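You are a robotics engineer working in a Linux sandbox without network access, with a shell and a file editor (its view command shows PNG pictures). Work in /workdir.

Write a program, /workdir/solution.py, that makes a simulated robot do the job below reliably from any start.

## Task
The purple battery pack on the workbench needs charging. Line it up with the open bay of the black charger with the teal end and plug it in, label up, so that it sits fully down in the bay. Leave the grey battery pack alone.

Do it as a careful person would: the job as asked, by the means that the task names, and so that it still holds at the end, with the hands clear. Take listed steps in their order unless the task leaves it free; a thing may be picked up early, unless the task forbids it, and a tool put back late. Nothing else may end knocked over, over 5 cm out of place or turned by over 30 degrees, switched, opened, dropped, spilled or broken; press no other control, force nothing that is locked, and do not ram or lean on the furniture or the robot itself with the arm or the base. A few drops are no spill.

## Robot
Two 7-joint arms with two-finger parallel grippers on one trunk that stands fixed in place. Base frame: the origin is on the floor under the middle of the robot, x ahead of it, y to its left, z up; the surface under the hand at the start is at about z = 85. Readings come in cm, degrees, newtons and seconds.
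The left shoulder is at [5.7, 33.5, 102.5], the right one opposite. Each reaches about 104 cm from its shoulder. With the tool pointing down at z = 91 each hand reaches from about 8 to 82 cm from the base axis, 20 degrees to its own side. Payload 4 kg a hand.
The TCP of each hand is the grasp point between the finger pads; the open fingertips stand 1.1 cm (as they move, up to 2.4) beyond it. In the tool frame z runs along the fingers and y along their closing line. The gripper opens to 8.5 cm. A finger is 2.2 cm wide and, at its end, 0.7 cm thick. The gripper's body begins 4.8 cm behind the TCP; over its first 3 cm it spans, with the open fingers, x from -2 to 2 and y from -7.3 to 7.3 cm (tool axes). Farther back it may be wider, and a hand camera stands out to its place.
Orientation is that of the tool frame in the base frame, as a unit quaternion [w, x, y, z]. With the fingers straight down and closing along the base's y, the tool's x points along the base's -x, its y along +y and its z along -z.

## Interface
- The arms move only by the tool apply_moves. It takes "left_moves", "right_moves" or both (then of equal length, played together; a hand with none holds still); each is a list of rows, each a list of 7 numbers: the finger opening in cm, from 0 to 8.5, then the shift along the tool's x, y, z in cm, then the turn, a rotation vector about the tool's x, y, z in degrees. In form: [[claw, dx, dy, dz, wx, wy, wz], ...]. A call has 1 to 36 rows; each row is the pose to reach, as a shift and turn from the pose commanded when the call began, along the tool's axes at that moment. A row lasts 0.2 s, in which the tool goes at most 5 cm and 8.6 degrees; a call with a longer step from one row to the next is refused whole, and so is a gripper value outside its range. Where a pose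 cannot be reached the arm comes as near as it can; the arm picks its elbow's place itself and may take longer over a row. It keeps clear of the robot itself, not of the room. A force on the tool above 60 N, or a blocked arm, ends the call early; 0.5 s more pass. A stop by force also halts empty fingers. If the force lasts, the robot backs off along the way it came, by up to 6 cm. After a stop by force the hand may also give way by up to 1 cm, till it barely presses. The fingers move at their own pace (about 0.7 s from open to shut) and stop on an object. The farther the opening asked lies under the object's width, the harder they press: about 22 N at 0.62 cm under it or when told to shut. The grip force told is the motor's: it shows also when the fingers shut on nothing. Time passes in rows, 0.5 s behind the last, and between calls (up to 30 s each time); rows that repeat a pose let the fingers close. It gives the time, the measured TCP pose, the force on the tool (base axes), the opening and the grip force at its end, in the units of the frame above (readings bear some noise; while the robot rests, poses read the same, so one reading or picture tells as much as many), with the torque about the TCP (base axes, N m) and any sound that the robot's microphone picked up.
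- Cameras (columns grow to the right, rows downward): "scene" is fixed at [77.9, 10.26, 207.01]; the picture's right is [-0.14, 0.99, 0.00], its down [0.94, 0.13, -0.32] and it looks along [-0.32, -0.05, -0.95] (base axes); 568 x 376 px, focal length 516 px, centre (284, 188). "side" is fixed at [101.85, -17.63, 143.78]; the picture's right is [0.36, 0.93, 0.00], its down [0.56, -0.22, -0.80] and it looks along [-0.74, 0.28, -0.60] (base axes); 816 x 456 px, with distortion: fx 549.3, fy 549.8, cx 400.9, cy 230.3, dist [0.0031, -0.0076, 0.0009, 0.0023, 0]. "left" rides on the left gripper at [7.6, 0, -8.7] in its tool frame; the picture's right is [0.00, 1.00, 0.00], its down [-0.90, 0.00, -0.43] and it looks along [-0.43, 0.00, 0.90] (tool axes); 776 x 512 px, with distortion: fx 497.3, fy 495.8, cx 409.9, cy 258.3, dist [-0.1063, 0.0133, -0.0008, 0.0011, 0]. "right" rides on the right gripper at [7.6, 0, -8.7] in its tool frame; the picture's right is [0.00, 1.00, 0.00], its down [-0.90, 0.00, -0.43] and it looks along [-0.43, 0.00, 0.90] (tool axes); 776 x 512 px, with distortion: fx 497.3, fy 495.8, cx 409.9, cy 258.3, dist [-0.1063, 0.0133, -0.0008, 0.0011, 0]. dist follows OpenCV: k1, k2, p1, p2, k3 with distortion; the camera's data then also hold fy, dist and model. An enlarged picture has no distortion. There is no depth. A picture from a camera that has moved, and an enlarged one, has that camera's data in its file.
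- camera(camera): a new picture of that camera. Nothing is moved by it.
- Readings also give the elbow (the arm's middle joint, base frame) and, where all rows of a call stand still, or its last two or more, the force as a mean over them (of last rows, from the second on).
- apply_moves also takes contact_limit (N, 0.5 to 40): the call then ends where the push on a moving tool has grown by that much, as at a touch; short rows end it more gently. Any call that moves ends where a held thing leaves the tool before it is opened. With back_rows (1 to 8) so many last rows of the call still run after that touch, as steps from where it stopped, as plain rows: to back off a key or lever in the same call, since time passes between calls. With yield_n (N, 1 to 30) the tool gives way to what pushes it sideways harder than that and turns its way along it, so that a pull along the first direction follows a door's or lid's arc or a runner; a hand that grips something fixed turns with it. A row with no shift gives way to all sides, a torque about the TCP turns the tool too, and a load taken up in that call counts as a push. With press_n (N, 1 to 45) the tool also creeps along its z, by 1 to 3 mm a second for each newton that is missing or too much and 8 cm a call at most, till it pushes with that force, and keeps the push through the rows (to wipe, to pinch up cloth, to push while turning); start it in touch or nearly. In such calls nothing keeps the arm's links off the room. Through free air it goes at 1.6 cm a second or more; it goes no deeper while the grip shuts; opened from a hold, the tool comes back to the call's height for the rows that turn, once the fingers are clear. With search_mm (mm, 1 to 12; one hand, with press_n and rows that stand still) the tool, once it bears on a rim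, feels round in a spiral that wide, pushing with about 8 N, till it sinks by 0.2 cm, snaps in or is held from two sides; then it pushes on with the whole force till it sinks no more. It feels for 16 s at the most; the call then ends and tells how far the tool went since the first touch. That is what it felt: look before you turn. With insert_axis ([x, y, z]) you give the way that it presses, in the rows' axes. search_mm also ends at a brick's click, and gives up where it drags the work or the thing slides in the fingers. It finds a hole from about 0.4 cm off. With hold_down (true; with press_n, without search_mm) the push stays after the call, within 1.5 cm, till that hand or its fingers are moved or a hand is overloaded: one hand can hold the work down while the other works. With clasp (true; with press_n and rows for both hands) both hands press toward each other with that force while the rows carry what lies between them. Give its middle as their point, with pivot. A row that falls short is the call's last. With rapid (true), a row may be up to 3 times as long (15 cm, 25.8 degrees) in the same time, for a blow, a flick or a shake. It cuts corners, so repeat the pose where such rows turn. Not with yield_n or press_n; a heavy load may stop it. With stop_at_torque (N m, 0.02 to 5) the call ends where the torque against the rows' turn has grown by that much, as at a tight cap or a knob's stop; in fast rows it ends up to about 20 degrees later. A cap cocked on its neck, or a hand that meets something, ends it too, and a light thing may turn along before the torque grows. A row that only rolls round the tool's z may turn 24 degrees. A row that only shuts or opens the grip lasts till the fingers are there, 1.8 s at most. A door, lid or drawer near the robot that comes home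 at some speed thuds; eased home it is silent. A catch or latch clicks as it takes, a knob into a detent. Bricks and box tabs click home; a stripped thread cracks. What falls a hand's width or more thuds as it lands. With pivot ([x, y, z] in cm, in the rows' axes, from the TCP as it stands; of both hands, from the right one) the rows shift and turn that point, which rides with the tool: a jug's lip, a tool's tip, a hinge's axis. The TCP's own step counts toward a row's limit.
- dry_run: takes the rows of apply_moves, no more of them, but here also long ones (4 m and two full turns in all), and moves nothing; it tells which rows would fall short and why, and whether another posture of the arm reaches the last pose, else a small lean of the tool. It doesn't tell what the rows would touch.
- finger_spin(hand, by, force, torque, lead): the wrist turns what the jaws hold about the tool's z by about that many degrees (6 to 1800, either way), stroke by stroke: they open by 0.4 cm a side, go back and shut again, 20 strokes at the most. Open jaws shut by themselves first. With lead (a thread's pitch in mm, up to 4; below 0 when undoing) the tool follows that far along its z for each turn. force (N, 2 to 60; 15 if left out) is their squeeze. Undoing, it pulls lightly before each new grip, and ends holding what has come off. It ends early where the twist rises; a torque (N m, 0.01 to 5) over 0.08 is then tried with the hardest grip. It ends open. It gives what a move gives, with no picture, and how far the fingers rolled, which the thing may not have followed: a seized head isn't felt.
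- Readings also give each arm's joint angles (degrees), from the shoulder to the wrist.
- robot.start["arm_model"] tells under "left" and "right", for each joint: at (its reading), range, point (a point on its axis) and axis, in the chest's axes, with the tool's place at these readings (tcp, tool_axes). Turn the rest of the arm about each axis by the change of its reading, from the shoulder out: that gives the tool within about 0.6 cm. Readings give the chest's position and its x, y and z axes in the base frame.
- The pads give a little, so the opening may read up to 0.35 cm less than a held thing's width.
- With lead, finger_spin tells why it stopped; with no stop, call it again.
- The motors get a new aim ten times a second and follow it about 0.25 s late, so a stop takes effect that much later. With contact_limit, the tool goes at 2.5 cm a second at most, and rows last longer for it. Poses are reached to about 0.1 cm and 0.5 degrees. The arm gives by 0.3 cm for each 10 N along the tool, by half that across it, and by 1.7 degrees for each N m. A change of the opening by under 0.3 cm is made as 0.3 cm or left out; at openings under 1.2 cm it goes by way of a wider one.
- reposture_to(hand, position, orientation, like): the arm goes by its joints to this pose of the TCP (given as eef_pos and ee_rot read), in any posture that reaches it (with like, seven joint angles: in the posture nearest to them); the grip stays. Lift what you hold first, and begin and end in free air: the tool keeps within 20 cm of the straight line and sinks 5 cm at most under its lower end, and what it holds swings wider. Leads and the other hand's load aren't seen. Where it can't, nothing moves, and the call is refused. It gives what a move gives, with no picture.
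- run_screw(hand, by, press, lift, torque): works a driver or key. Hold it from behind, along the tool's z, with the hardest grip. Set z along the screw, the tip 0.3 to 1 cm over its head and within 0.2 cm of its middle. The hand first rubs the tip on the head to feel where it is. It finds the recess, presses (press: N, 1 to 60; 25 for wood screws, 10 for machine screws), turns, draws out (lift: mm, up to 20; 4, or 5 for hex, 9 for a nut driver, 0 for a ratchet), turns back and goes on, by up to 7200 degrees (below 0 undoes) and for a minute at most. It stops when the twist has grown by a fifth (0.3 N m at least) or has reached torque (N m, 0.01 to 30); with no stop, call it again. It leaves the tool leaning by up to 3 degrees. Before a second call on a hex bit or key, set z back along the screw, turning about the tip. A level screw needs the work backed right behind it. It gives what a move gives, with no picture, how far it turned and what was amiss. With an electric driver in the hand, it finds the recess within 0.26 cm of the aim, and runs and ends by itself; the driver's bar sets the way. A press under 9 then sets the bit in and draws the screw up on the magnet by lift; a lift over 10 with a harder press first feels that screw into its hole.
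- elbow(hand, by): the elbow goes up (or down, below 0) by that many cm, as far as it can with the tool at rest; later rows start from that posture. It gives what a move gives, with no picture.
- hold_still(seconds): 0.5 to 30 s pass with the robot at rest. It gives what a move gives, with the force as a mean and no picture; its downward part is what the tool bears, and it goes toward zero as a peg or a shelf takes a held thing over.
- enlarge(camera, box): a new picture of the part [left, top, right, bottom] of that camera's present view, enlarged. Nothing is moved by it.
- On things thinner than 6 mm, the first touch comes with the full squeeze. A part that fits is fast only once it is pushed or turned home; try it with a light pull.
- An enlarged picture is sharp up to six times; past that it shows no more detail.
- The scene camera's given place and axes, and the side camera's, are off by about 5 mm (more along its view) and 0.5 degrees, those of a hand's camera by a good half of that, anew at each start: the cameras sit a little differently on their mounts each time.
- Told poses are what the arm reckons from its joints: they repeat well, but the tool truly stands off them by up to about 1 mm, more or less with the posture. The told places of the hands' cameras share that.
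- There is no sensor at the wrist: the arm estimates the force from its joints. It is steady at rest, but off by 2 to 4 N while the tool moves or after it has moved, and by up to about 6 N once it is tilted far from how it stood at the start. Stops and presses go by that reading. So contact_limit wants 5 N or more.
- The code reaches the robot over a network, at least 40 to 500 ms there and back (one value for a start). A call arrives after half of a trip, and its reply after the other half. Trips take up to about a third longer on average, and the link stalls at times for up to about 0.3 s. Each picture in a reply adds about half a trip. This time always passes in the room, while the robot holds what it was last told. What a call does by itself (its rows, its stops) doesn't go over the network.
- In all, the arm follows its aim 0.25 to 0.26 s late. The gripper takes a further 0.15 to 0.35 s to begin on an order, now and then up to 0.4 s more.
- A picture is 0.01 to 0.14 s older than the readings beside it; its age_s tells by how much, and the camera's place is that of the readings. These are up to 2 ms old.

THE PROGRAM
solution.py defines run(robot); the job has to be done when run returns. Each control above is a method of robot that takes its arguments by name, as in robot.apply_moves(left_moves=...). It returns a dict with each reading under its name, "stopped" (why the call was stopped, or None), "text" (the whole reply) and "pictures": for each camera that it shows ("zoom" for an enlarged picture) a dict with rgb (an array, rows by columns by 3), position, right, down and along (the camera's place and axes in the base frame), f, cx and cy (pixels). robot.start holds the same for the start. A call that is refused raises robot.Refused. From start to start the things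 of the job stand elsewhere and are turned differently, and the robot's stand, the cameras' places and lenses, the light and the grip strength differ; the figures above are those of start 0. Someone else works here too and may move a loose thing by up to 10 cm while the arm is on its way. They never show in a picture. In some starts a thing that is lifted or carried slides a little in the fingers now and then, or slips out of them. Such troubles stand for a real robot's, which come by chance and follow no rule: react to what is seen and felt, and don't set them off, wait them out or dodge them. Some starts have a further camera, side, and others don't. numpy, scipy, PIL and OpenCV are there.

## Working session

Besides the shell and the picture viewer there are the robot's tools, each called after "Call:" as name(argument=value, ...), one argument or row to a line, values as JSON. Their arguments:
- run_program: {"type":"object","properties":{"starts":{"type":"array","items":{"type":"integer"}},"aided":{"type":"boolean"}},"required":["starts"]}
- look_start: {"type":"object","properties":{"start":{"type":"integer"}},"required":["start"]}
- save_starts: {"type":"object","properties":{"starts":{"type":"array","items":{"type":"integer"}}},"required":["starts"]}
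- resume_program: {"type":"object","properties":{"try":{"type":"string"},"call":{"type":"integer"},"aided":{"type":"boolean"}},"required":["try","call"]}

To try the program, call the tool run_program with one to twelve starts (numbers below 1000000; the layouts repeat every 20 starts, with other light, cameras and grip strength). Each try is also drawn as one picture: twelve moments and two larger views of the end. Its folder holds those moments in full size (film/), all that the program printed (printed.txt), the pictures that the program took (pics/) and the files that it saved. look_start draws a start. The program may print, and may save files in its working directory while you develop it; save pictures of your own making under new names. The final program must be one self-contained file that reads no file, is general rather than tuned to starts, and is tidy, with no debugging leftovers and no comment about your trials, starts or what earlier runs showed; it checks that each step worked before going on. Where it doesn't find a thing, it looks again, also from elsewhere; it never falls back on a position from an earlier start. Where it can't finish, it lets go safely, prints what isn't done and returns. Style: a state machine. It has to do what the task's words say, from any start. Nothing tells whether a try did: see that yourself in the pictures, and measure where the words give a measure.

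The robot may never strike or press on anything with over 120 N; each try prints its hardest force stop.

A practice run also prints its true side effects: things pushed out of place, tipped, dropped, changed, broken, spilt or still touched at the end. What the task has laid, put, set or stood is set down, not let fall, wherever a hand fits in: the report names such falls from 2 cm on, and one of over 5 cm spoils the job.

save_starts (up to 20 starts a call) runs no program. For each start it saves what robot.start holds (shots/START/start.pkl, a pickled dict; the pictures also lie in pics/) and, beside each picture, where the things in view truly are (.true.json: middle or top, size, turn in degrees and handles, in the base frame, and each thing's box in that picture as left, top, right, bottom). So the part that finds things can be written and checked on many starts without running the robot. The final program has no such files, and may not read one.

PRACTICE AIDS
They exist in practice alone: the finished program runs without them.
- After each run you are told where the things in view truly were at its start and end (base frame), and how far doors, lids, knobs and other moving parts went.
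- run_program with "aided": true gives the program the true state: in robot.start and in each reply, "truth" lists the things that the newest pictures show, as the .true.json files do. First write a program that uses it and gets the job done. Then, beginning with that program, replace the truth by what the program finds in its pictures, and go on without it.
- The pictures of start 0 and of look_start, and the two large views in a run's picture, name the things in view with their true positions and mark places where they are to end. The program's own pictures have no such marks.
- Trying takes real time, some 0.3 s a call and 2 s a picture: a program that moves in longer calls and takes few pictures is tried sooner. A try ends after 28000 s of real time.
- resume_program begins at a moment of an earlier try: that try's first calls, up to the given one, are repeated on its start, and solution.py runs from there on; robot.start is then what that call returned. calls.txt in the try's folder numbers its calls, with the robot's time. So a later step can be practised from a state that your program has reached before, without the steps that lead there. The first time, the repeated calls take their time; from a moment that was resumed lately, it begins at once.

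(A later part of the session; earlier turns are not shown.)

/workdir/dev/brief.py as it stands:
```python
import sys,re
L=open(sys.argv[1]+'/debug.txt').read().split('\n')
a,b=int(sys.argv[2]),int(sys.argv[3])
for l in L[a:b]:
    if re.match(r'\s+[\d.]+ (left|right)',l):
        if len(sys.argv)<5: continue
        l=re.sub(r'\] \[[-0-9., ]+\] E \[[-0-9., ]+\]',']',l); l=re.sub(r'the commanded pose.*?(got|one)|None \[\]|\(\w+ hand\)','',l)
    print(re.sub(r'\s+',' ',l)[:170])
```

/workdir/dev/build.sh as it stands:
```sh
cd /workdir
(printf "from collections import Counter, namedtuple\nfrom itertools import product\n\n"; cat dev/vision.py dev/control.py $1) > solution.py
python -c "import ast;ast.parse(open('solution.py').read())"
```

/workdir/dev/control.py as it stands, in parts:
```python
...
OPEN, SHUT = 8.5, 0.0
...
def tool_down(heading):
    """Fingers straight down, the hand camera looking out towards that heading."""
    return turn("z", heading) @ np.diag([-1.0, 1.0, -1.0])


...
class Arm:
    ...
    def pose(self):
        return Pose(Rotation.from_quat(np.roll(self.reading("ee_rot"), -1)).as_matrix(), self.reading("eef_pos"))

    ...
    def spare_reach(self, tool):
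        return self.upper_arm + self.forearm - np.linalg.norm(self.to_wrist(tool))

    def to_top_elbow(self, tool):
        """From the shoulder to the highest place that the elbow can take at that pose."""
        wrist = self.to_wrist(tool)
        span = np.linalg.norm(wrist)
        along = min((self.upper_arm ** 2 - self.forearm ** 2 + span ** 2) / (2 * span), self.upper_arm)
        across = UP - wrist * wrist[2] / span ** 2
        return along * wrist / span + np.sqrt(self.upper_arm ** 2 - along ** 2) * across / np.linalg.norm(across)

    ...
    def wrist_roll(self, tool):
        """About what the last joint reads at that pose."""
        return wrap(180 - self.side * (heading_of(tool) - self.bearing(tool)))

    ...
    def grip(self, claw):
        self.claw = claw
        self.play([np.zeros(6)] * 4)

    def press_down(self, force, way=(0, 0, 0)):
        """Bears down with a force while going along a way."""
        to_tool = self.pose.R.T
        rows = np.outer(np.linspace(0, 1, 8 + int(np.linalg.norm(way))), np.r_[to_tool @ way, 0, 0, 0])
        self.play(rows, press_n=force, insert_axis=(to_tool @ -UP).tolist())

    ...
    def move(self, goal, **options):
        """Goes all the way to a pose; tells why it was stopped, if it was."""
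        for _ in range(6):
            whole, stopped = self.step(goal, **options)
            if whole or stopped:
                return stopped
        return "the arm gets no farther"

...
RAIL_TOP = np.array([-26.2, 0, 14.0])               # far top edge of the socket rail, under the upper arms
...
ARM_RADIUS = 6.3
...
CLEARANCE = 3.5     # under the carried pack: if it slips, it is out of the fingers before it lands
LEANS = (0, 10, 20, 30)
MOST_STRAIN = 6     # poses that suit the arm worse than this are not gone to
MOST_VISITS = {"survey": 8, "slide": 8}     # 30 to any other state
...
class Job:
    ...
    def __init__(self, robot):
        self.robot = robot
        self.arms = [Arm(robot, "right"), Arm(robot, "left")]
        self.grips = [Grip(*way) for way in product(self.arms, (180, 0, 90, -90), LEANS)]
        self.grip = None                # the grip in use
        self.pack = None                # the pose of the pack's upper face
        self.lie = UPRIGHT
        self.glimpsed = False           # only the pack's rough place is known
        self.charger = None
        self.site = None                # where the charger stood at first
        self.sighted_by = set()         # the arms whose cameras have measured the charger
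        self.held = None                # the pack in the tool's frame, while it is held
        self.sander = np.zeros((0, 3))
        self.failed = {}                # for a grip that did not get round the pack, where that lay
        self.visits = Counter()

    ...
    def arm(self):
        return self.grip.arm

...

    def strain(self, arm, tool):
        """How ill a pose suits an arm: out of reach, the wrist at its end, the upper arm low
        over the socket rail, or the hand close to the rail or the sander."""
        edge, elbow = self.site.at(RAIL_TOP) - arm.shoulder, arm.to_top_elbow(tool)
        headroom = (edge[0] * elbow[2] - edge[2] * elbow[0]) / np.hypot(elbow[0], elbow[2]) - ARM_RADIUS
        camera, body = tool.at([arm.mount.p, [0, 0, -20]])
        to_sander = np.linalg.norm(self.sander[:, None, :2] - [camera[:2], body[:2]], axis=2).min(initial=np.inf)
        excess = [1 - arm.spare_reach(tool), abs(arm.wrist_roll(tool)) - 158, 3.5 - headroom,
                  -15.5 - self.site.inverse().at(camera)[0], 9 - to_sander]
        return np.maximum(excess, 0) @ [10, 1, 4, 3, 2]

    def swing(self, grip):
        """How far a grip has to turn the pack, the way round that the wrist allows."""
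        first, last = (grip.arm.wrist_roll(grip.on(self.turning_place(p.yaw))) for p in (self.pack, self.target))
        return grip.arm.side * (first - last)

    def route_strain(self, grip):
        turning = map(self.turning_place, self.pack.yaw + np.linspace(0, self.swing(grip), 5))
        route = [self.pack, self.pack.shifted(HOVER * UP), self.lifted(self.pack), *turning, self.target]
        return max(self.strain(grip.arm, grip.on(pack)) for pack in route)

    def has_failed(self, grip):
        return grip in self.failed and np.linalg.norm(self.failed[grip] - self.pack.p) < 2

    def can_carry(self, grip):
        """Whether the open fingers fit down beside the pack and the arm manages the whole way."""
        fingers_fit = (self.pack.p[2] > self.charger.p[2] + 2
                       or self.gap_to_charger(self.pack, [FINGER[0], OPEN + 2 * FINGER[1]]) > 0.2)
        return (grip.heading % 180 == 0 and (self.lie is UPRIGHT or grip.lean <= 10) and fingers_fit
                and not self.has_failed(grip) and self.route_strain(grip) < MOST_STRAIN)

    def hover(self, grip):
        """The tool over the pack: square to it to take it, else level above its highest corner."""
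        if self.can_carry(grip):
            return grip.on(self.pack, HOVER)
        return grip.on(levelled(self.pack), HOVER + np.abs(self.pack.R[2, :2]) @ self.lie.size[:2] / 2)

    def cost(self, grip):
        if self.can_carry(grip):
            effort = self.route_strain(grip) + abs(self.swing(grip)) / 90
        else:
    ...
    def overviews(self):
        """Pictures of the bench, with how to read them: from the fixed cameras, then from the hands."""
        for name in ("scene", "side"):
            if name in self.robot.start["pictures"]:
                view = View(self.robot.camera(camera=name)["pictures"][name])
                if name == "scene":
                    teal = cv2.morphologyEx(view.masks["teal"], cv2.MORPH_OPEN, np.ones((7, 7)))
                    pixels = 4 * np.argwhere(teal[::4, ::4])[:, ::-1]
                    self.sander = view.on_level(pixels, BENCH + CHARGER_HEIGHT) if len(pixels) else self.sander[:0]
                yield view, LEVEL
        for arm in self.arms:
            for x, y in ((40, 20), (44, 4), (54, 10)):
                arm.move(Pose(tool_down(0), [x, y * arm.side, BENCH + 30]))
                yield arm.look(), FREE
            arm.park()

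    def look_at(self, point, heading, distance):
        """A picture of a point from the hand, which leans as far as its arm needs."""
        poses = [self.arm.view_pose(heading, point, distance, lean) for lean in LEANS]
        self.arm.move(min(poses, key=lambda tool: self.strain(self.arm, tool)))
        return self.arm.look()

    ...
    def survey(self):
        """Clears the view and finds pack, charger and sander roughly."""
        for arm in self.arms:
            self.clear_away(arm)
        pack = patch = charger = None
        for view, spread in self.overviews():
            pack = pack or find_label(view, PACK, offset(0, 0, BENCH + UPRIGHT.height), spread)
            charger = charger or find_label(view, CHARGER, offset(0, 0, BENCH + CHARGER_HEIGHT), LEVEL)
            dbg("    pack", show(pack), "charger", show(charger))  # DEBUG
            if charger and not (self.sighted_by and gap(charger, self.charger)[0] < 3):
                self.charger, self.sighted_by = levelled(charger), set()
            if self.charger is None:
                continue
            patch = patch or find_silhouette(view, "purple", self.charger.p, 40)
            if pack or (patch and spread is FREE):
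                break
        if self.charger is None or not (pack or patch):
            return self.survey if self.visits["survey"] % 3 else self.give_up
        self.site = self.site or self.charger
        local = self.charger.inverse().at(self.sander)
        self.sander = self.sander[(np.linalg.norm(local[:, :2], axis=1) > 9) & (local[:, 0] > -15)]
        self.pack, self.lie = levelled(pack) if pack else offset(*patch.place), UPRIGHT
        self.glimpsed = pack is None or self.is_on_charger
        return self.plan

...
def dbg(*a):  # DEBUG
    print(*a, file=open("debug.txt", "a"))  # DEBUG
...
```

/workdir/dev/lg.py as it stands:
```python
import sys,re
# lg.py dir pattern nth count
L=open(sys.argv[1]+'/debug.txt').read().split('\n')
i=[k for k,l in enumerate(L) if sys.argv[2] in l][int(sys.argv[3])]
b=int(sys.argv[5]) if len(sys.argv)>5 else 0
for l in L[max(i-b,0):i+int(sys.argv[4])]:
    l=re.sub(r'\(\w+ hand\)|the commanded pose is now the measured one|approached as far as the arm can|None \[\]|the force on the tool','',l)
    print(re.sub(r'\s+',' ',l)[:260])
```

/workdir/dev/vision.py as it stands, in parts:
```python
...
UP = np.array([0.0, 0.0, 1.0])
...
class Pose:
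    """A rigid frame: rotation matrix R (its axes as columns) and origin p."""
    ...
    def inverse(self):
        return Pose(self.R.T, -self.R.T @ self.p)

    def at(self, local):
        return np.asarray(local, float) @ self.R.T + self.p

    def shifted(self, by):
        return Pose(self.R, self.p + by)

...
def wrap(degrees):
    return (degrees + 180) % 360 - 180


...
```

```bash
cd /workdir && python - <<'E'
p='dev/control.py'
s=open(p).read()
def rep(a,b,n=1):
    global s
    assert s.count(a)==n,(a,s.count(a))
    s=s.replace(a,b)
def between(a,b,new):
    global s
    i=s.index(a); j=s.index(b,i)
    s=s[:i]+new+s[j:]
between('    def strain(self','    def swing(','''    def strain(self, arm, tool):
        """How ill a pose suits an arm: out of reach, the wrist at its end, or the upper arm or the
        hand camera close to the socket rail."""
        edge, elbow = self.site.at(RAIL_TOP) - arm.shoulder, arm.to_top_elbow(tool)
        headroom = (edge[0] * elbow[2] - edge[2] * elbow[0]) / np.hypot(elbow[0], elbow[2]) - ARM_RADIUS
        camera = self.site.inverse().at(tool.at(arm.mount.p))
        excess = [1 - arm.spare_reach(tool), abs(arm.wrist_roll(tool)) - 158, 3.5 - headroom, -15.5 - camera[0]]
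        return np.maximum(excess, 0) @ [10, 1, 4, 3]

    def crowding(self, arm, tool):
        """How close a pose brings the hand or its camera to the sander."""
        parts = tool.at([arm.mount.p, [0, 0, -20]])
        return 2 * (9 - np.linalg.norm((self.sander[:, None] - parts)[..., :2], axis=2).min(initial=9))

''')
rep('''        if self.can_carry(grip):
            effort = self.route_strain(grip) + abs(self.swing(grip)) / 90
        else:
            effort = 30 + self.strain(grip.arm, self.hover(grip)) + 5 * self.has_failed(grip)
        return (effort + 0.15 * grip.lean + abs(wrap(grip.heading - 180)) / 180 + 2 * (grip.heading % 180 != 0)
                - 2 * (grip.arm in self.sighted_by) - (grip is self.grip))
''','''        arm, hover = grip.arm, self.hover(grip)
        if self.can_carry(grip):
            effort = self.route_strain(grip) + abs(self.swing(grip)) / 90
        else:
            effort = 30 + 5 * self.strain(arm, hover) + 5 * self.has_failed(grip)
        return (effort + self.crowding(arm, hover) + 0.15 * grip.lean + HEADINGS[grip.heading]
                - 2 * (arm in self.sighted_by) - (grip is self.grip))
''')
rep('product(self.arms, (180, 0, 90, -90), LEANS)','product(self.arms, HEADINGS, LEANS)')
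rep('LEANS = (0, 10, 20, 30)\n','HEADINGS = {180: 0, 0: 1, 90: 2, -90: 2}    # of a grip, with their costs\nLEANS = (0, 10, 20, 30)\n')
rep('key=lambda tool: self.strain(self.arm, tool)))','key=lambda tool: self.strain(self.arm, tool) + self.crowding(self.arm, tool)))')
rep('''teal = cv2.morphologyEx(view.masks["teal"], cv2.MORPH_OPEN, np.ones((7, 7)))''','''teal = view.masks["teal"] * (view.tints["teal"] > 0.35)
                    teal = cv2.morphologyEx(teal, cv2.MORPH_OPEN, np.ones((7, 7)))''')
rep('(np.linalg.norm(local[:, :2], axis=1) > 9) & (local[:, 0] > -15)','(np.abs(local[:, 1]) > 8) & (local[:, 0] > -15)')
open(p,'w').write(s)
E
sh dev/build.sh; cat > dev/summ.py <<'E'
import sys,glob,re,numpy as np
for d in sorted(glob.glob(f'runs/{sys.argv[1]}_start*'),key=lambda d:int(d.split('start')[1])):
    t=open(d+'/debug.txt').read()
    st=[s[:5] for s in re.findall(r'State: (\w+)',t)]
    seq=' '.join(st).replace('surve plan sight plan','~').replace('grasp lift carry align inser relea verif finis','OK').replace('grasp lift recov reloc plan','SLIP').replace('appro','a')
    grips=[g for g in re.findall(r'grip (\w+ -?\d+ \d+) [-\d]',t)]
    cx=float(re.findall(r'charger \[ ?([\d.]+)',t)[-1])
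    head=[]
    for m in re.finditer(r' E \[([-\d.]+), ([-\d.]+), ([-\d.]+)\]',t):
        x,y,z=map(float,m.groups()); ex,ez=x-5.8,z-102.5
        if ex>15: head.append(((cx-26.2-5.8)*ez-2*ex)/np.hypot(ex,ez)-6.3)
    notes=set(re.findall(r'(blocked|leant|out of reach|held None|between None|pack None|charger moved|reposture|passed its limit)',t))
    sl=[float(x) for x in re.findall(r'in grip \[ ?[-\d.]+ +[-\d.]+ +([-\d.]+)',t)]
    print(d.split('start')[1],seq[:400],'|',grips[-1],'| head %.1f'%min(head),'slide %.1f'%min(sl or [0]),re.sub(' +',' ',(re.findall(r'seat (.*)',t) or [''])[-1]),notes or '')
E
python dev/summ.py 020 | cut -c1-250
```

```text
300 ~ a OK | right 180 0 | head 6.0 slide -0.0 [ 0.07 0.01 -0.02] [ 0. 0. -0.] 
301 ~ a OK | left 180 10 | head 3.9 slide -0.1 [-0.03 -0.01 -0.04] [ 0. 0. -0.1] 
302 ~ a slide reloc plan a slide reloc plan a slide reloc plan a slide reloc plan a slide reloc plan a slide reloc plan a slide reloc plan a slide reloc plan a give_ repor | left 180 10 | head 2.7 slide 0.0 [15.2 1.19 -3.16] [0. 0. 4.2] 
303 ~ a OK | left 180 0 | head 3.7 slide -0.1 [ 0.05 -0.09 -0.02] [0. 0. 0.1] 
304 ~ a OK | right 180 0 | head 4.3 slide -0.1 [0.05 0.06 0.01] [ 0. 0. -0.] 
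305 ~ a plan a OK | right 0 20 | head 5.2 slide -0.1 [-0.05 0.06 -0.02] [ 0. 0. -0.4] 
306 ~ a OK | left 180 0 | head 8.3 slide -1.6 [ 0.08 -0.06 0.02] [ 0. 0. -0.1] 
316 ~ surve plan surve plan surve plan surve plan surve plan surve plan surve plan give_ repor | left 180 0 | head 8.9 slide 0.0  
```

Call:
run_program(
  starts=[302,316,306],
)

```text
start 302: the program ran to its end; ended at 61 s after 39 calls; force stops 0; side effects: none; picture: runs/021_start302/film.png
truly, at the start (base frame, cm): purple battery pack middle [65.5, -0.5, 87.7], turned 98.0 degrees; charger bay top [48.1, -3.0, 88.0], turned 90.0 degrees; battery charger plug middle [35.2, 6.0, 97.0], turned 90.0 degrees; disc sander plug middle [35.2, 32.0, 97.0], turned 90.0 degrees; oil jug middle [51.0, -23.0, 90.5], turned -180.0 degrees; disc sander middle [63.5, 26.7, 97.6], turned 90.0 degrees; battery charger cord middle [38.2, 3.3, 87.4]; sanding disc middle [65.9, 26.0, 99.5], turned to -0.0 degrees (shut 0.0, open 360.0); disc sander cord middle [40.0, 29.8, 87.2]; battery charger middle [50.0, -3.0, 87.7], turned 90.0 degrees; beeswax block middle [58.0, -15.0, 86.1], turned 90.0 degrees; new deal batten middle [40.0, -32.0, 86.7], turned 90.0 degrees; hand brush middle [65.5, -29.9, 88.9], turned 90.0 degrees; oil pot middle [54.0, -38.0, 87.5], turned 90.0 degrees; scouring sponge middle [73.0, -15.0, 86.6]; stirring stick middle [76.0, 6.5, 85.2], turned 90.0 degrees
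truly, at the end (base frame, cm): purple battery pack middle [48.2, -3.1, 90.8], turned 90.0 degrees; charger bay top [48.1, -3.0, 88.0], turned 90.0 degrees; disc sander plug middle [35.2, 32.0, 97.0], turned 90.0 degrees; disc sander cord middle [40.0, 29.8, 87.2]; new deal batten middle [40.0, -32.0, 86.7], turned 90.0 degrees; oil jug middle [51.0, -23.0, 90.5], turned -180.0 degrees; disc sander middle [63.5, 26.7, 97.6], turned 90.0 degrees; battery charger plug middle [35.2, 6.0, 97.0], turned 90.0 degrees; sanding disc middle [65.9, 26.0, 99.5], turned to -0.0 degrees (shut 0.0, open 360.0); oil pot middle [54.0, -38.0, 87.5], turned 90.0 degrees; hand brush middle [65.5, -29.9, 88.9], turned 90.0 degrees
truly, parts that move: sanding disc turns from 0 (shut) to 360 (open) degrees: -0 at the start, -0 to -0 on the way, -0 at the end; moisture meter key slides from 0 (shut) to 2 (open) mm: -0 at the start, -0 to -0 on the way, -0 at the end
The purple pack sits fully down in the charger, label up, its arrow to the teal end.

start 316: the program ran to its end; ended at 97 s after 52 calls; force stops 0; side effects: none; picture: runs/021_start316/film.png
truly, at the start (base frame, cm): purple battery pack middle [50.8, 8.3, 87.7], turned 94.0 degrees; charger bay top [48.0, -3.0, 88.0], turned 90.0 degrees; disc sander plug middle [35.2, 32.0, 97.0], turned 90.0 degrees; oil jug middle [51.0, -23.0, 90.5], turned -180.0 degrees; battery charger plug middle [35.2, 6.0, 97.0], turned 90.0 degrees; battery charger middle [50.0, -3.0, 87.7], turned 90.0 degrees; beeswax block middle [58.0, -15.0, 86.1], turned 90.0 degrees; battery charger cord middle [38.2, 3.2, 87.4]; disc sander cord middle [40.1, 29.8, 87.2]; disc sander middle [63.5, 26.6, 97.6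], turned 90.0 degrees; new deal batten middle [40.0, -32.0, 86.7], turned 90.0 degrees; sanding disc middle [66.0, 26.0, 99.5], turned to -0.0 degrees (shut 0.0, open 360.0); hand brush middle [65.5, -30.0, 88.9], turned 90.0 degrees; oil pot middle [54.0, -38.0, 87.5], turned 90.0 degrees; scouring sponge middle [73.0, -15.0, 86.6]; paint brush middle [74.0, -31.0, 85.8], turned 90.0 degrees
truly, at the end (base frame, cm): purple battery pack middle [48.1, -3.1, 90.8], turned 90.0 degrees; charger bay top [48.1, -3.0, 88.0], turned 90.0 degrees; disc sander plug middle [35.2, 32.0, 97.0], turned 90.0 degrees; disc sander cord middle [40.1, 29.8, 87.2]; new deal batten middle [40.0, -32.0, 86.7], turned 90.0 degrees; oil jug middle [51.0, -23.0, 90.5], turned -180.0 degrees; disc sander middle [63.5, 26.6, 97.6], turned 90.0 degrees; battery charger plug middle [35.2, 6.0, 97.0], turned 90.0 degrees; sanding disc middle [66.0, 26.0, 99.5], turned to -0.0 degrees (shut 0.0, open 360.0); oil pot middle [54.0, -38.0, 87.5], turned 90.0 degrees; hand brush middle [65.5, -30.0, 88.9], turned 90.0 degrees; beeswax block middle [58.0, -15.0, 86.1], turned 90.0 degrees
truly, parts that move: sanding disc turns from 0 (shut) to 360 (open) degrees: -0 at the start, -0 to -0 on the way, -0 at the end
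The purple pack sits fully down in the charger, label up, its arrow to the teal end.

start 306: the program ran to its end; ended at 94 s after 54 calls; force stops 0; side effects: none; picture: runs/021_start306/film.png
truly, at the start (base frame, cm): purple battery pack middle [61.5, 8.0, 87.7], turned -89.0 degrees; charger bay top [48.1, -3.0, 88.0], turned 90.0 degrees; oil jug middle [51.0, -23.0, 90.5], turned -180.0 degrees; battery charger plug middle [35.2, 6.0, 97.0], turned 90.0 degrees; battery charger middle [50.0, -3.0, 87.7], turned 90.0 degrees; disc sander plug middle [35.2, 32.0, 97.0], turned 90.0 degrees; beeswax block middle [58.0, -15.0, 86.1], turned 90.0 degrees; new deal batten middle [40.0, -32.0, 86.7], turned 90.0 degrees; battery charger cord middle [38.2, 3.3, 87.4]; hand brush middle [65.5, -29.9, 88.9], turned 90.0 degrees; oil pot middle [54.0, -38.0, 87.5], turned 90.0 degrees; disc sander cord middle [40.0, 29.8, 87.2]; scouring sponge middle [73.0, -15.0, 86.6]; disc sander middle [63.5, 26.7, 97.6], turned 90.0 degrees; sanding disc middle [65.9, 26.0, 99.5], turned to -0.0 degrees (shut 0.0, open 360.0); paint brush middle [74.0, -31.0, 85.8], turned 90.0 degrees
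truly, at the end (base frame, cm): purple battery pack middle [48.2, -3.1, 90.8], turned 90.0 degrees; charger bay top [48.1, -3.0, 88.0], turned 90.0 degrees; disc sander plug middle [35.2, 32.0, 97.0], turned 90.0 degrees; disc sander cord middle [40.0, 29.8, 87.2]; new deal batten middle [40.0, -32.0, 86.7], turned 90.0 degrees; oil jug middle [51.0, -23.0, 90.5], turned -180.0 degrees; battery charger plug middle [35.2, 6.0, 97.0], turned 90.0 degrees; disc sander middle [63.5, 26.7, 97.6], turned 90.0 degrees; sanding disc middle [65.9, 26.0, 99.5], turned to -0.0 degrees (shut 0.0, open 360.0); oil pot middle [54.0, -38.0, 87.5], turned 90.0 degrees; hand brush middle [65.5, -29.9, 88.9], turned 90.0 degrees
truly, parts that move: sanding disc turns from 0 (shut) to 360 (open) degrees: -0 at the start, -0 to -0 on the way, -0 at the end
The pack slipped out of the fingers.
The purple pack sits fully down in the charger, label up, its arrow to the teal end.
```

```bash
cd /workdir && python dev/summ.py 021 | cut -c1-250; python dev/brief.py runs/021_start316 0 45 | grep -v "State: plan" | head -32; python dev/lg.py runs/019_start17 "State: tip_over" 0 22 2 | cut -c1-215
```

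```text
302 ~ a OK | left 180 10 | head 7.9 slide -0.1 [ 0.07 -0.1 -0.03] [0. 0. 0.3] 
306 ~ a SLIP a OK | left 180 0 | head 8.4 slide -0.1 [ 0.04 -0.11 -0. ] [ 0. 0. -0.] 
316 ~ a reloc inspe plan a OK | left 0 0 | head 9.2 slide -0.1 [ 0.02 -0.07 0. ] [0. 0. 0.2] {'pack None'}
State: survey
 pack [50.61 8.94 90.57] [0. 0. 4.6] charger [55.13 -2.18 90.58] [-0. -0. 0.5]
 grip left 0 0 6.7
State: sight_charger
 charger [54.99 -3.04 89.71] [-0. 0. 0.]
 charger [55.73 -3.09 89.7 ] [ 0. -0. 0.1]
 error [ 0.03 0.01 -0.88]
 grip left 0 0 3.0
State: approach
 pack None
State: relocate
 pack None
State: inspect
 pack [58.1 10.44 90.48] [0.3 0.2 4.9]
 seat [ 9.96 13.51 -3.02] [0. 0. 4.9]
 grip left 0 0 7.9
State: approach
 pack [58.13 10.4 90.38] [ 0. -0.1 4.9]
State: grasp
 between [58.13 10.41 90.39] [ 0.1 -0.2 4.9]
 95.9 left [64.69, 1.89, 94.08] -89.8 5.41 [2.1, -0.5, -5.4] [33.3, 56.3, 19.1, 36.2, -15.4, 88.9, -112.4] E [35.68, 14.21, 125.69] 
 held [64.72 1.87 95.18] [-0.2 -0.4 89.9] in grip [-0.01 -0.03 -0.11] [ 0.1 -0.1 -0.3]
State: tip_over
TIP [9.3 5.4 6.6] [ 0 -1 0]
 97.8 left [66.49, 2.05, 94.55] -89.2 5.41 [0.4, -0.5, -6.6] [44.1, 45.7, 28.4, 62.6, -14.1, 59.2, -111.6] E [28.2, 12.31, 131.71] 
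 held [66.18 2.04 95.6 ] [-18. 0.3 90.5] in grip [-0.01 -0.03 -0.11] [ 0.1 -0.1 -0.3]
 99.7 left [68.44, 1.93, 94.5] -89.2 5.41 [0.2, -0.2, -5.6] [55.8, 42.9, 37.6, 81.1, -11.2, 30.9, -116.0] E [22.8, 9.41, 132.99] 
 held [67.82 1.92 95.41] [-35.9 0.2 90.3] in grip [-0.01 -0.03 -0.11] [ 0.1 -0.1 -0.3]
 102.0 left elbow 2.0 [68.43, 1.91, 94.52] -89.5 5.41 [-1.0, 0.8, -4.9] [45.6, 40.0, 18.3, 80.5, 15.7, 31.5, -136.3] E [25.39, 13.99, 134.59] 
 103.7 left [70.35, 1.98, 93.93] -89.4 5.41 [1.6, -1.2, -4.6] [65.8, 48.2, 46.9, 94.9, 21.0, 3.5, -155.0] E [19.69, 4.4, 130.2] 
 held [69.48 1.97 94.6 ] [-54.1 0.2 90. ] in grip [-0.01 -0.03 -0.11] [ 0.1 -0.1 -0.3]
 105.5 left [70.27, 2.04, 91.91] -89.1 0.37 [-0.2, 0.6, -0.2] [66.2, 50.7, 47.7, 95.7, 19.5, 1.1, -155.5] E [19.99, 3.22, 128.81] stopped in row 1 : the held thing left the tool; []
 106.5 left [70.24, 2.04, 92.34] -89.3 0.0 [1.8, -0.7, -0.1] [66.1, 50.1, 47.5, 95.6, 19.6, 1.6, -155.2] E [19.91, 3.52, 129.09] 
 109.0 left [70.23, 2.04, 92.3] -89.2 7.43 [1.6, -0.9, -0.3] [66.1, 50.1, 47.5, 95.6, 19.6, 1.6, -155.2] E [19.91, 3.52, 129.09] 
 111.7 left [67.04, 2.03, 94.67] -89.2 7.43 [2.0, -1.7, -2.7] [71.4, 46.3, 50.7, 99.9, 19.0, 2.8, -154.3] E [16.51, 4.11, 131.19] 
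 113.2 left [66.99, 2.1, 102.65] -89.1 7.43 [0.9, -0.2, -0.2] [70.5, 36.8, 48.2, 95.0, 19.9, 13.8, -147.9] E [15.2, 9.09, 135.88] 
 115.1 left [67.02, 2.06, 102.65] -89.1 8.51 [0.5, -0.3, -0.1] [70.5, 36.8, 48.2, 94.9, 19.9, 13.8, -147.9] E [15.3, 9.09, 135.9] 
State: inspect
 117.8 left [48.17, 1.88, 113.0] -89.2 8.51 [2.2, -0.1, -0.2] [45.9, 30.7, 20.9, 50.8, -10.7, 99.8, -120.5] E [21.5, 17.9, 138.6] 
 120.9 left [53.37, 2.41, 111.65] -149.7 8.51 [-0.3, -0.9, -0.4] [38.2, 43.1, 10.7, 29.9, -2.2, 111.7, -61.1] E [29.0, 15.6, 133.1] 
 124.0 left [58.58, 2.79, 110.45] 150.4 8.51 [-1.4, 0.5, -2.2] [37.7, 39.9, 3.7, 39.5, 10.8, 95.8, -3.2] E [27.72, 16.9, 134.7] 
 127.0 left [63.77, 3.39, 109.1] 90.5 8.51 [0.0, -0.3, -1.5] [20.6, 33.7, -13.4, 56.1, 9.1, 70.9, 59.0] E [27.9, 25.4, 137.6] 
 pack None
 133.2 left [68.19, 4.32, 109.08] 155.1 8.51 [0.3, 0.6, -0.7] [25.8, 58.3, 46.8, 2.0, -45.8, 110.9, 0.8] E [38.81, 17.9, 124.2] 
```

```bash
cd /workdir && cat > dev/h_exp.py <<'E'


class Exp(Job):
    def tell(self, what):
        rep = self.robot.camera(camera=self.arm.name)
        things = rep["truth"]["things"] if isinstance(rep["truth"], dict) else rep["truth"]
        for t in things:
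            if "purple" in t["name"] or "bay" in t["name"]:
                dbg("TRUTH", what, {k: v for k, v in t.items() if k not in ("box",)})

    def finish(self):
        arm = self.arm
        self.tell("before")
        arm.grip(SHUT)
        arm.move(Pose(tool_down(180), self.pack.p + 5 * UP))
        arm.move(Pose(tool_down(180), self.pack.p), contact_limit=6)
        for force in (10, 25, 42):
            arm.press_down(force)
            self.tell(force)
        arm.move(arm.pose.shifted(6 * UP))
        self.tell("after")


def run(robot):
    Exp(robot).run()
E
sh dev/build.sh dev/h_exp.py
```

```text
(no output)
```

Call:
run_program(
  starts=[3],
  aided=true,
)

```text
start 3: the program ran to its end; ended at 105 s after 69 calls; force stops 0; side effects: none; picture: runs/022_start3/film.png
truly, at the start (base frame, cm): purple battery pack middle [63.0, 1.4, 87.7], turned 37.0 degrees; charger bay top [43.0, 2.0, 88.0], turned 90.0 degrees; oil jug middle [46.0, -18.0, 90.5], turned -180.0 degrees; battery charger plug middle [30.2, 11.0, 97.0], turned 90.0 degrees; disc sander plug middle [30.2, 37.0, 97.0], turned 90.0 degrees; sanding disc middle [60.9, 31.0, 99.5], turned to -0.0 degrees (shut 0.0, open 360.0); disc sander middle [58.5, 31.7, 97.6], turned 90.0 degrees; hand brush middle [60.5, -24.9, 88.9], turned 90.0 degrees; new deal batten middle [35.0, -27.0, 86.7], turned 90.0 degrees; beeswax block middle [53.0, -10.0, 86.1], turned 90.0 degrees; oil pot middle [49.0, -33.0, 87.5], turned 90.0 degrees; battery charger middle [45.0, 2.0, 87.7], turned 90.0 degrees; battery charger cord middle [33.2, 8.3, 87.4]; disc sander cord middle [35.0, 34.8, 87.2]; scouring sponge middle [68.0, -10.0, 86.6]; paint brush middle [69.0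, -26.0, 85.8], turned 90.0 degrees
truly, at the end (base frame, cm): purple battery pack middle [43.1, 2.0, 90.8], turned 90.0 degrees; charger bay top [43.1, 2.0, 88.0], turned 90.0 degrees; battery charger middle [45.0, 2.0, 87.7], turned 90.0 degrees; battery charger plug middle [30.2, 11.0, 97.0], turned 90.0 degrees; battery charger cord middle [33.2, 8.2, 87.4]; beeswax block middle [53.0, -10.0, 86.1], turned 90.0 degrees; oil jug middle [46.0, -18.0, 90.5], turned -180.0 degrees; scouring sponge middle [68.0, -10.0, 86.6]; hand brush middle [60.5, -24.9, 88.9], turned 90.0 degrees; disc sander middle [58.5, 31.7, 97.6], turned 90.0 degrees; stirring stick middle [71.0, 11.5, 85.2], turned 90.0 degrees; new deal batten middle [35.0, -27.0, 86.7], turned 90.0 degrees; sanding disc middle [60.9, 31.0, 99.5], turned to -0.0 degrees (shut 0.0, open 360.0); disc sander cord middle [35.0, 34.8, 87.2]; oil pot middle [49.0, -33.0, 87.5], turned 90.0 degrees; grey battery pack middle [78.0, 5.0, 87.7], turned 90.0 degrees
truly, parts that move: sanding disc turns from 0 (shut) to 360 (open) degrees: -0 at the start, -0 to -0 on the way, -0 at the end; moisture meter key slides from 0 (shut) to 2 (open) mm: -0 at the start, -0 to -0 on the way, -0 at the end
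The pack slipped out of the fingers.
The pack slipped out of the fingers.
```

```bash
cd /workdir && python dev/lg.py runs/022_start3 "State: finish" 0 24 | cut -c1-260
```

```text
State: finish
TRUTH before {'name': 'purple battery pack', 'centre': [43.1, 2.0, 90.8], 'size': [6.6, 9.3, 5.4], 'yaw': 90.0, 'tilt': 0, 'foot_top_z': [88.1, 93.5]}
TRUTH before {'name': 'charger bay', 'top': [43.1, 2.0, 88.0], 'size': [7.2, 9.9], 'yaw': 90.0}
 92.2 left [49.92, 2.03, 102.79] 180.0 0.0 [0.1, 0.3, 0.6] [37.4, 32.3, 4.3, 65.6, -2.3, 82.1, -33.4] E [24.19, 19.81, 138.0] 
 93.6 left [43.1, 1.97, 98.56] 180.0 0.0 [1.3, 0.3, 0.5] [41.9, 26.3, 3.4, 83.6, -1.5, 70.0, -38.4] E [20.2, 20.89, 140.2] 
 95.9 left [43.12, 2.02, 95.87] 180.0 0.0 [1.5, 0.8, 2.7] [41.8, 28.1, 3.2, 85.9, -1.6, 66.5, -38.3] E [21.1, 20.19, 139.59] stopped in row 2 : changed by as much as was asked; the commanded pose now lies on the row's line, as far along as the tool got []
 98.1 left [43.11, 2.02, 95.86] 180.0 0.0 [-0.1, 2.1, 10.7] [41.8, 27.9, 3.2, 86.1, -1.6, 66.1, -38.4] E [21.1, 20.19, 139.59] 
TRUTH 10 {'name': 'purple battery pack', 'centre': [43.1, 2.0, 90.8], 'size': [6.6, 9.3, 5.4], 'yaw': 90.0, 'tilt': 0, 'foot_top_z': [88.1, 93.5]}
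TRUTH 10 {'name': 'charger bay', 'top': [43.1, 2.0, 88.0], 'size': [7.2, 9.9], 'yaw': 90.0}
 100.7 left [43.11, 2.02, 95.86] -180.0 0.0 [-2.8, 4.8, 24.4] [41.7, 27.9, 3.2, 86.3, -1.6, 65.9, -38.3] E [21.09, 20.3, 139.68] 
TRUTH 25 {'name': 'purple battery pack', 'centre': [43.1, 2.0, 90.8], 'size': [6.6, 9.3, 5.4], 'yaw': 90.0, 'tilt': 0, 'foot_top_z': [88.1, 93.5]}
TRUTH 25 {'name': 'charger bay', 'top': [43.1, 2.0, 88.0], 'size': [7.2, 9.9], 'yaw': 90.0}
 103.2 left [43.12, 2.02, 95.85] -179.9 0.0 [-6.3, 8.0, 41.4] [41.6, 27.8, 3.1, 86.4, -1.7, 65.6, -38.3] E [21.0, 20.32, 139.71] 
TRUTH 42 {'name': 'purple battery pack', 'centre': [43.1, 2.0, 90.8], 'size': [6.6, 9.3, 5.4], 'yaw': 90.0, 'tilt': 0, 'foot_top_z': [88.1, 93.5]}
TRUTH 42 {'name': 'charger bay', 'top': [43.1, 2.0, 88.0], 'size': [7.2, 9.9], 'yaw': 90.0}
 104.9 left [43.18, 2.0, 99.53] 180.0 0.0 [1.0, 0.0, -0.2] [41.7, 26.3, 3.1, 81.7, -1.4, 72.3, -38.5] E [20.3, 21.02, 140.2] 
TRUTH after {'name': 'purple battery pack', 'centre': [43.1, 2.0, 90.8], 'size': [6.6, 9.3, 5.4], 'yaw': 90.0, 'tilt': 0, 'foot_top_z': [88.1, 93.5]}
TRUTH after {'name': 'charger bay', 'top': [43.1, 2.0, 88.0], 'size': [7.2, 9.9], 'yaw': 90.0}
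```

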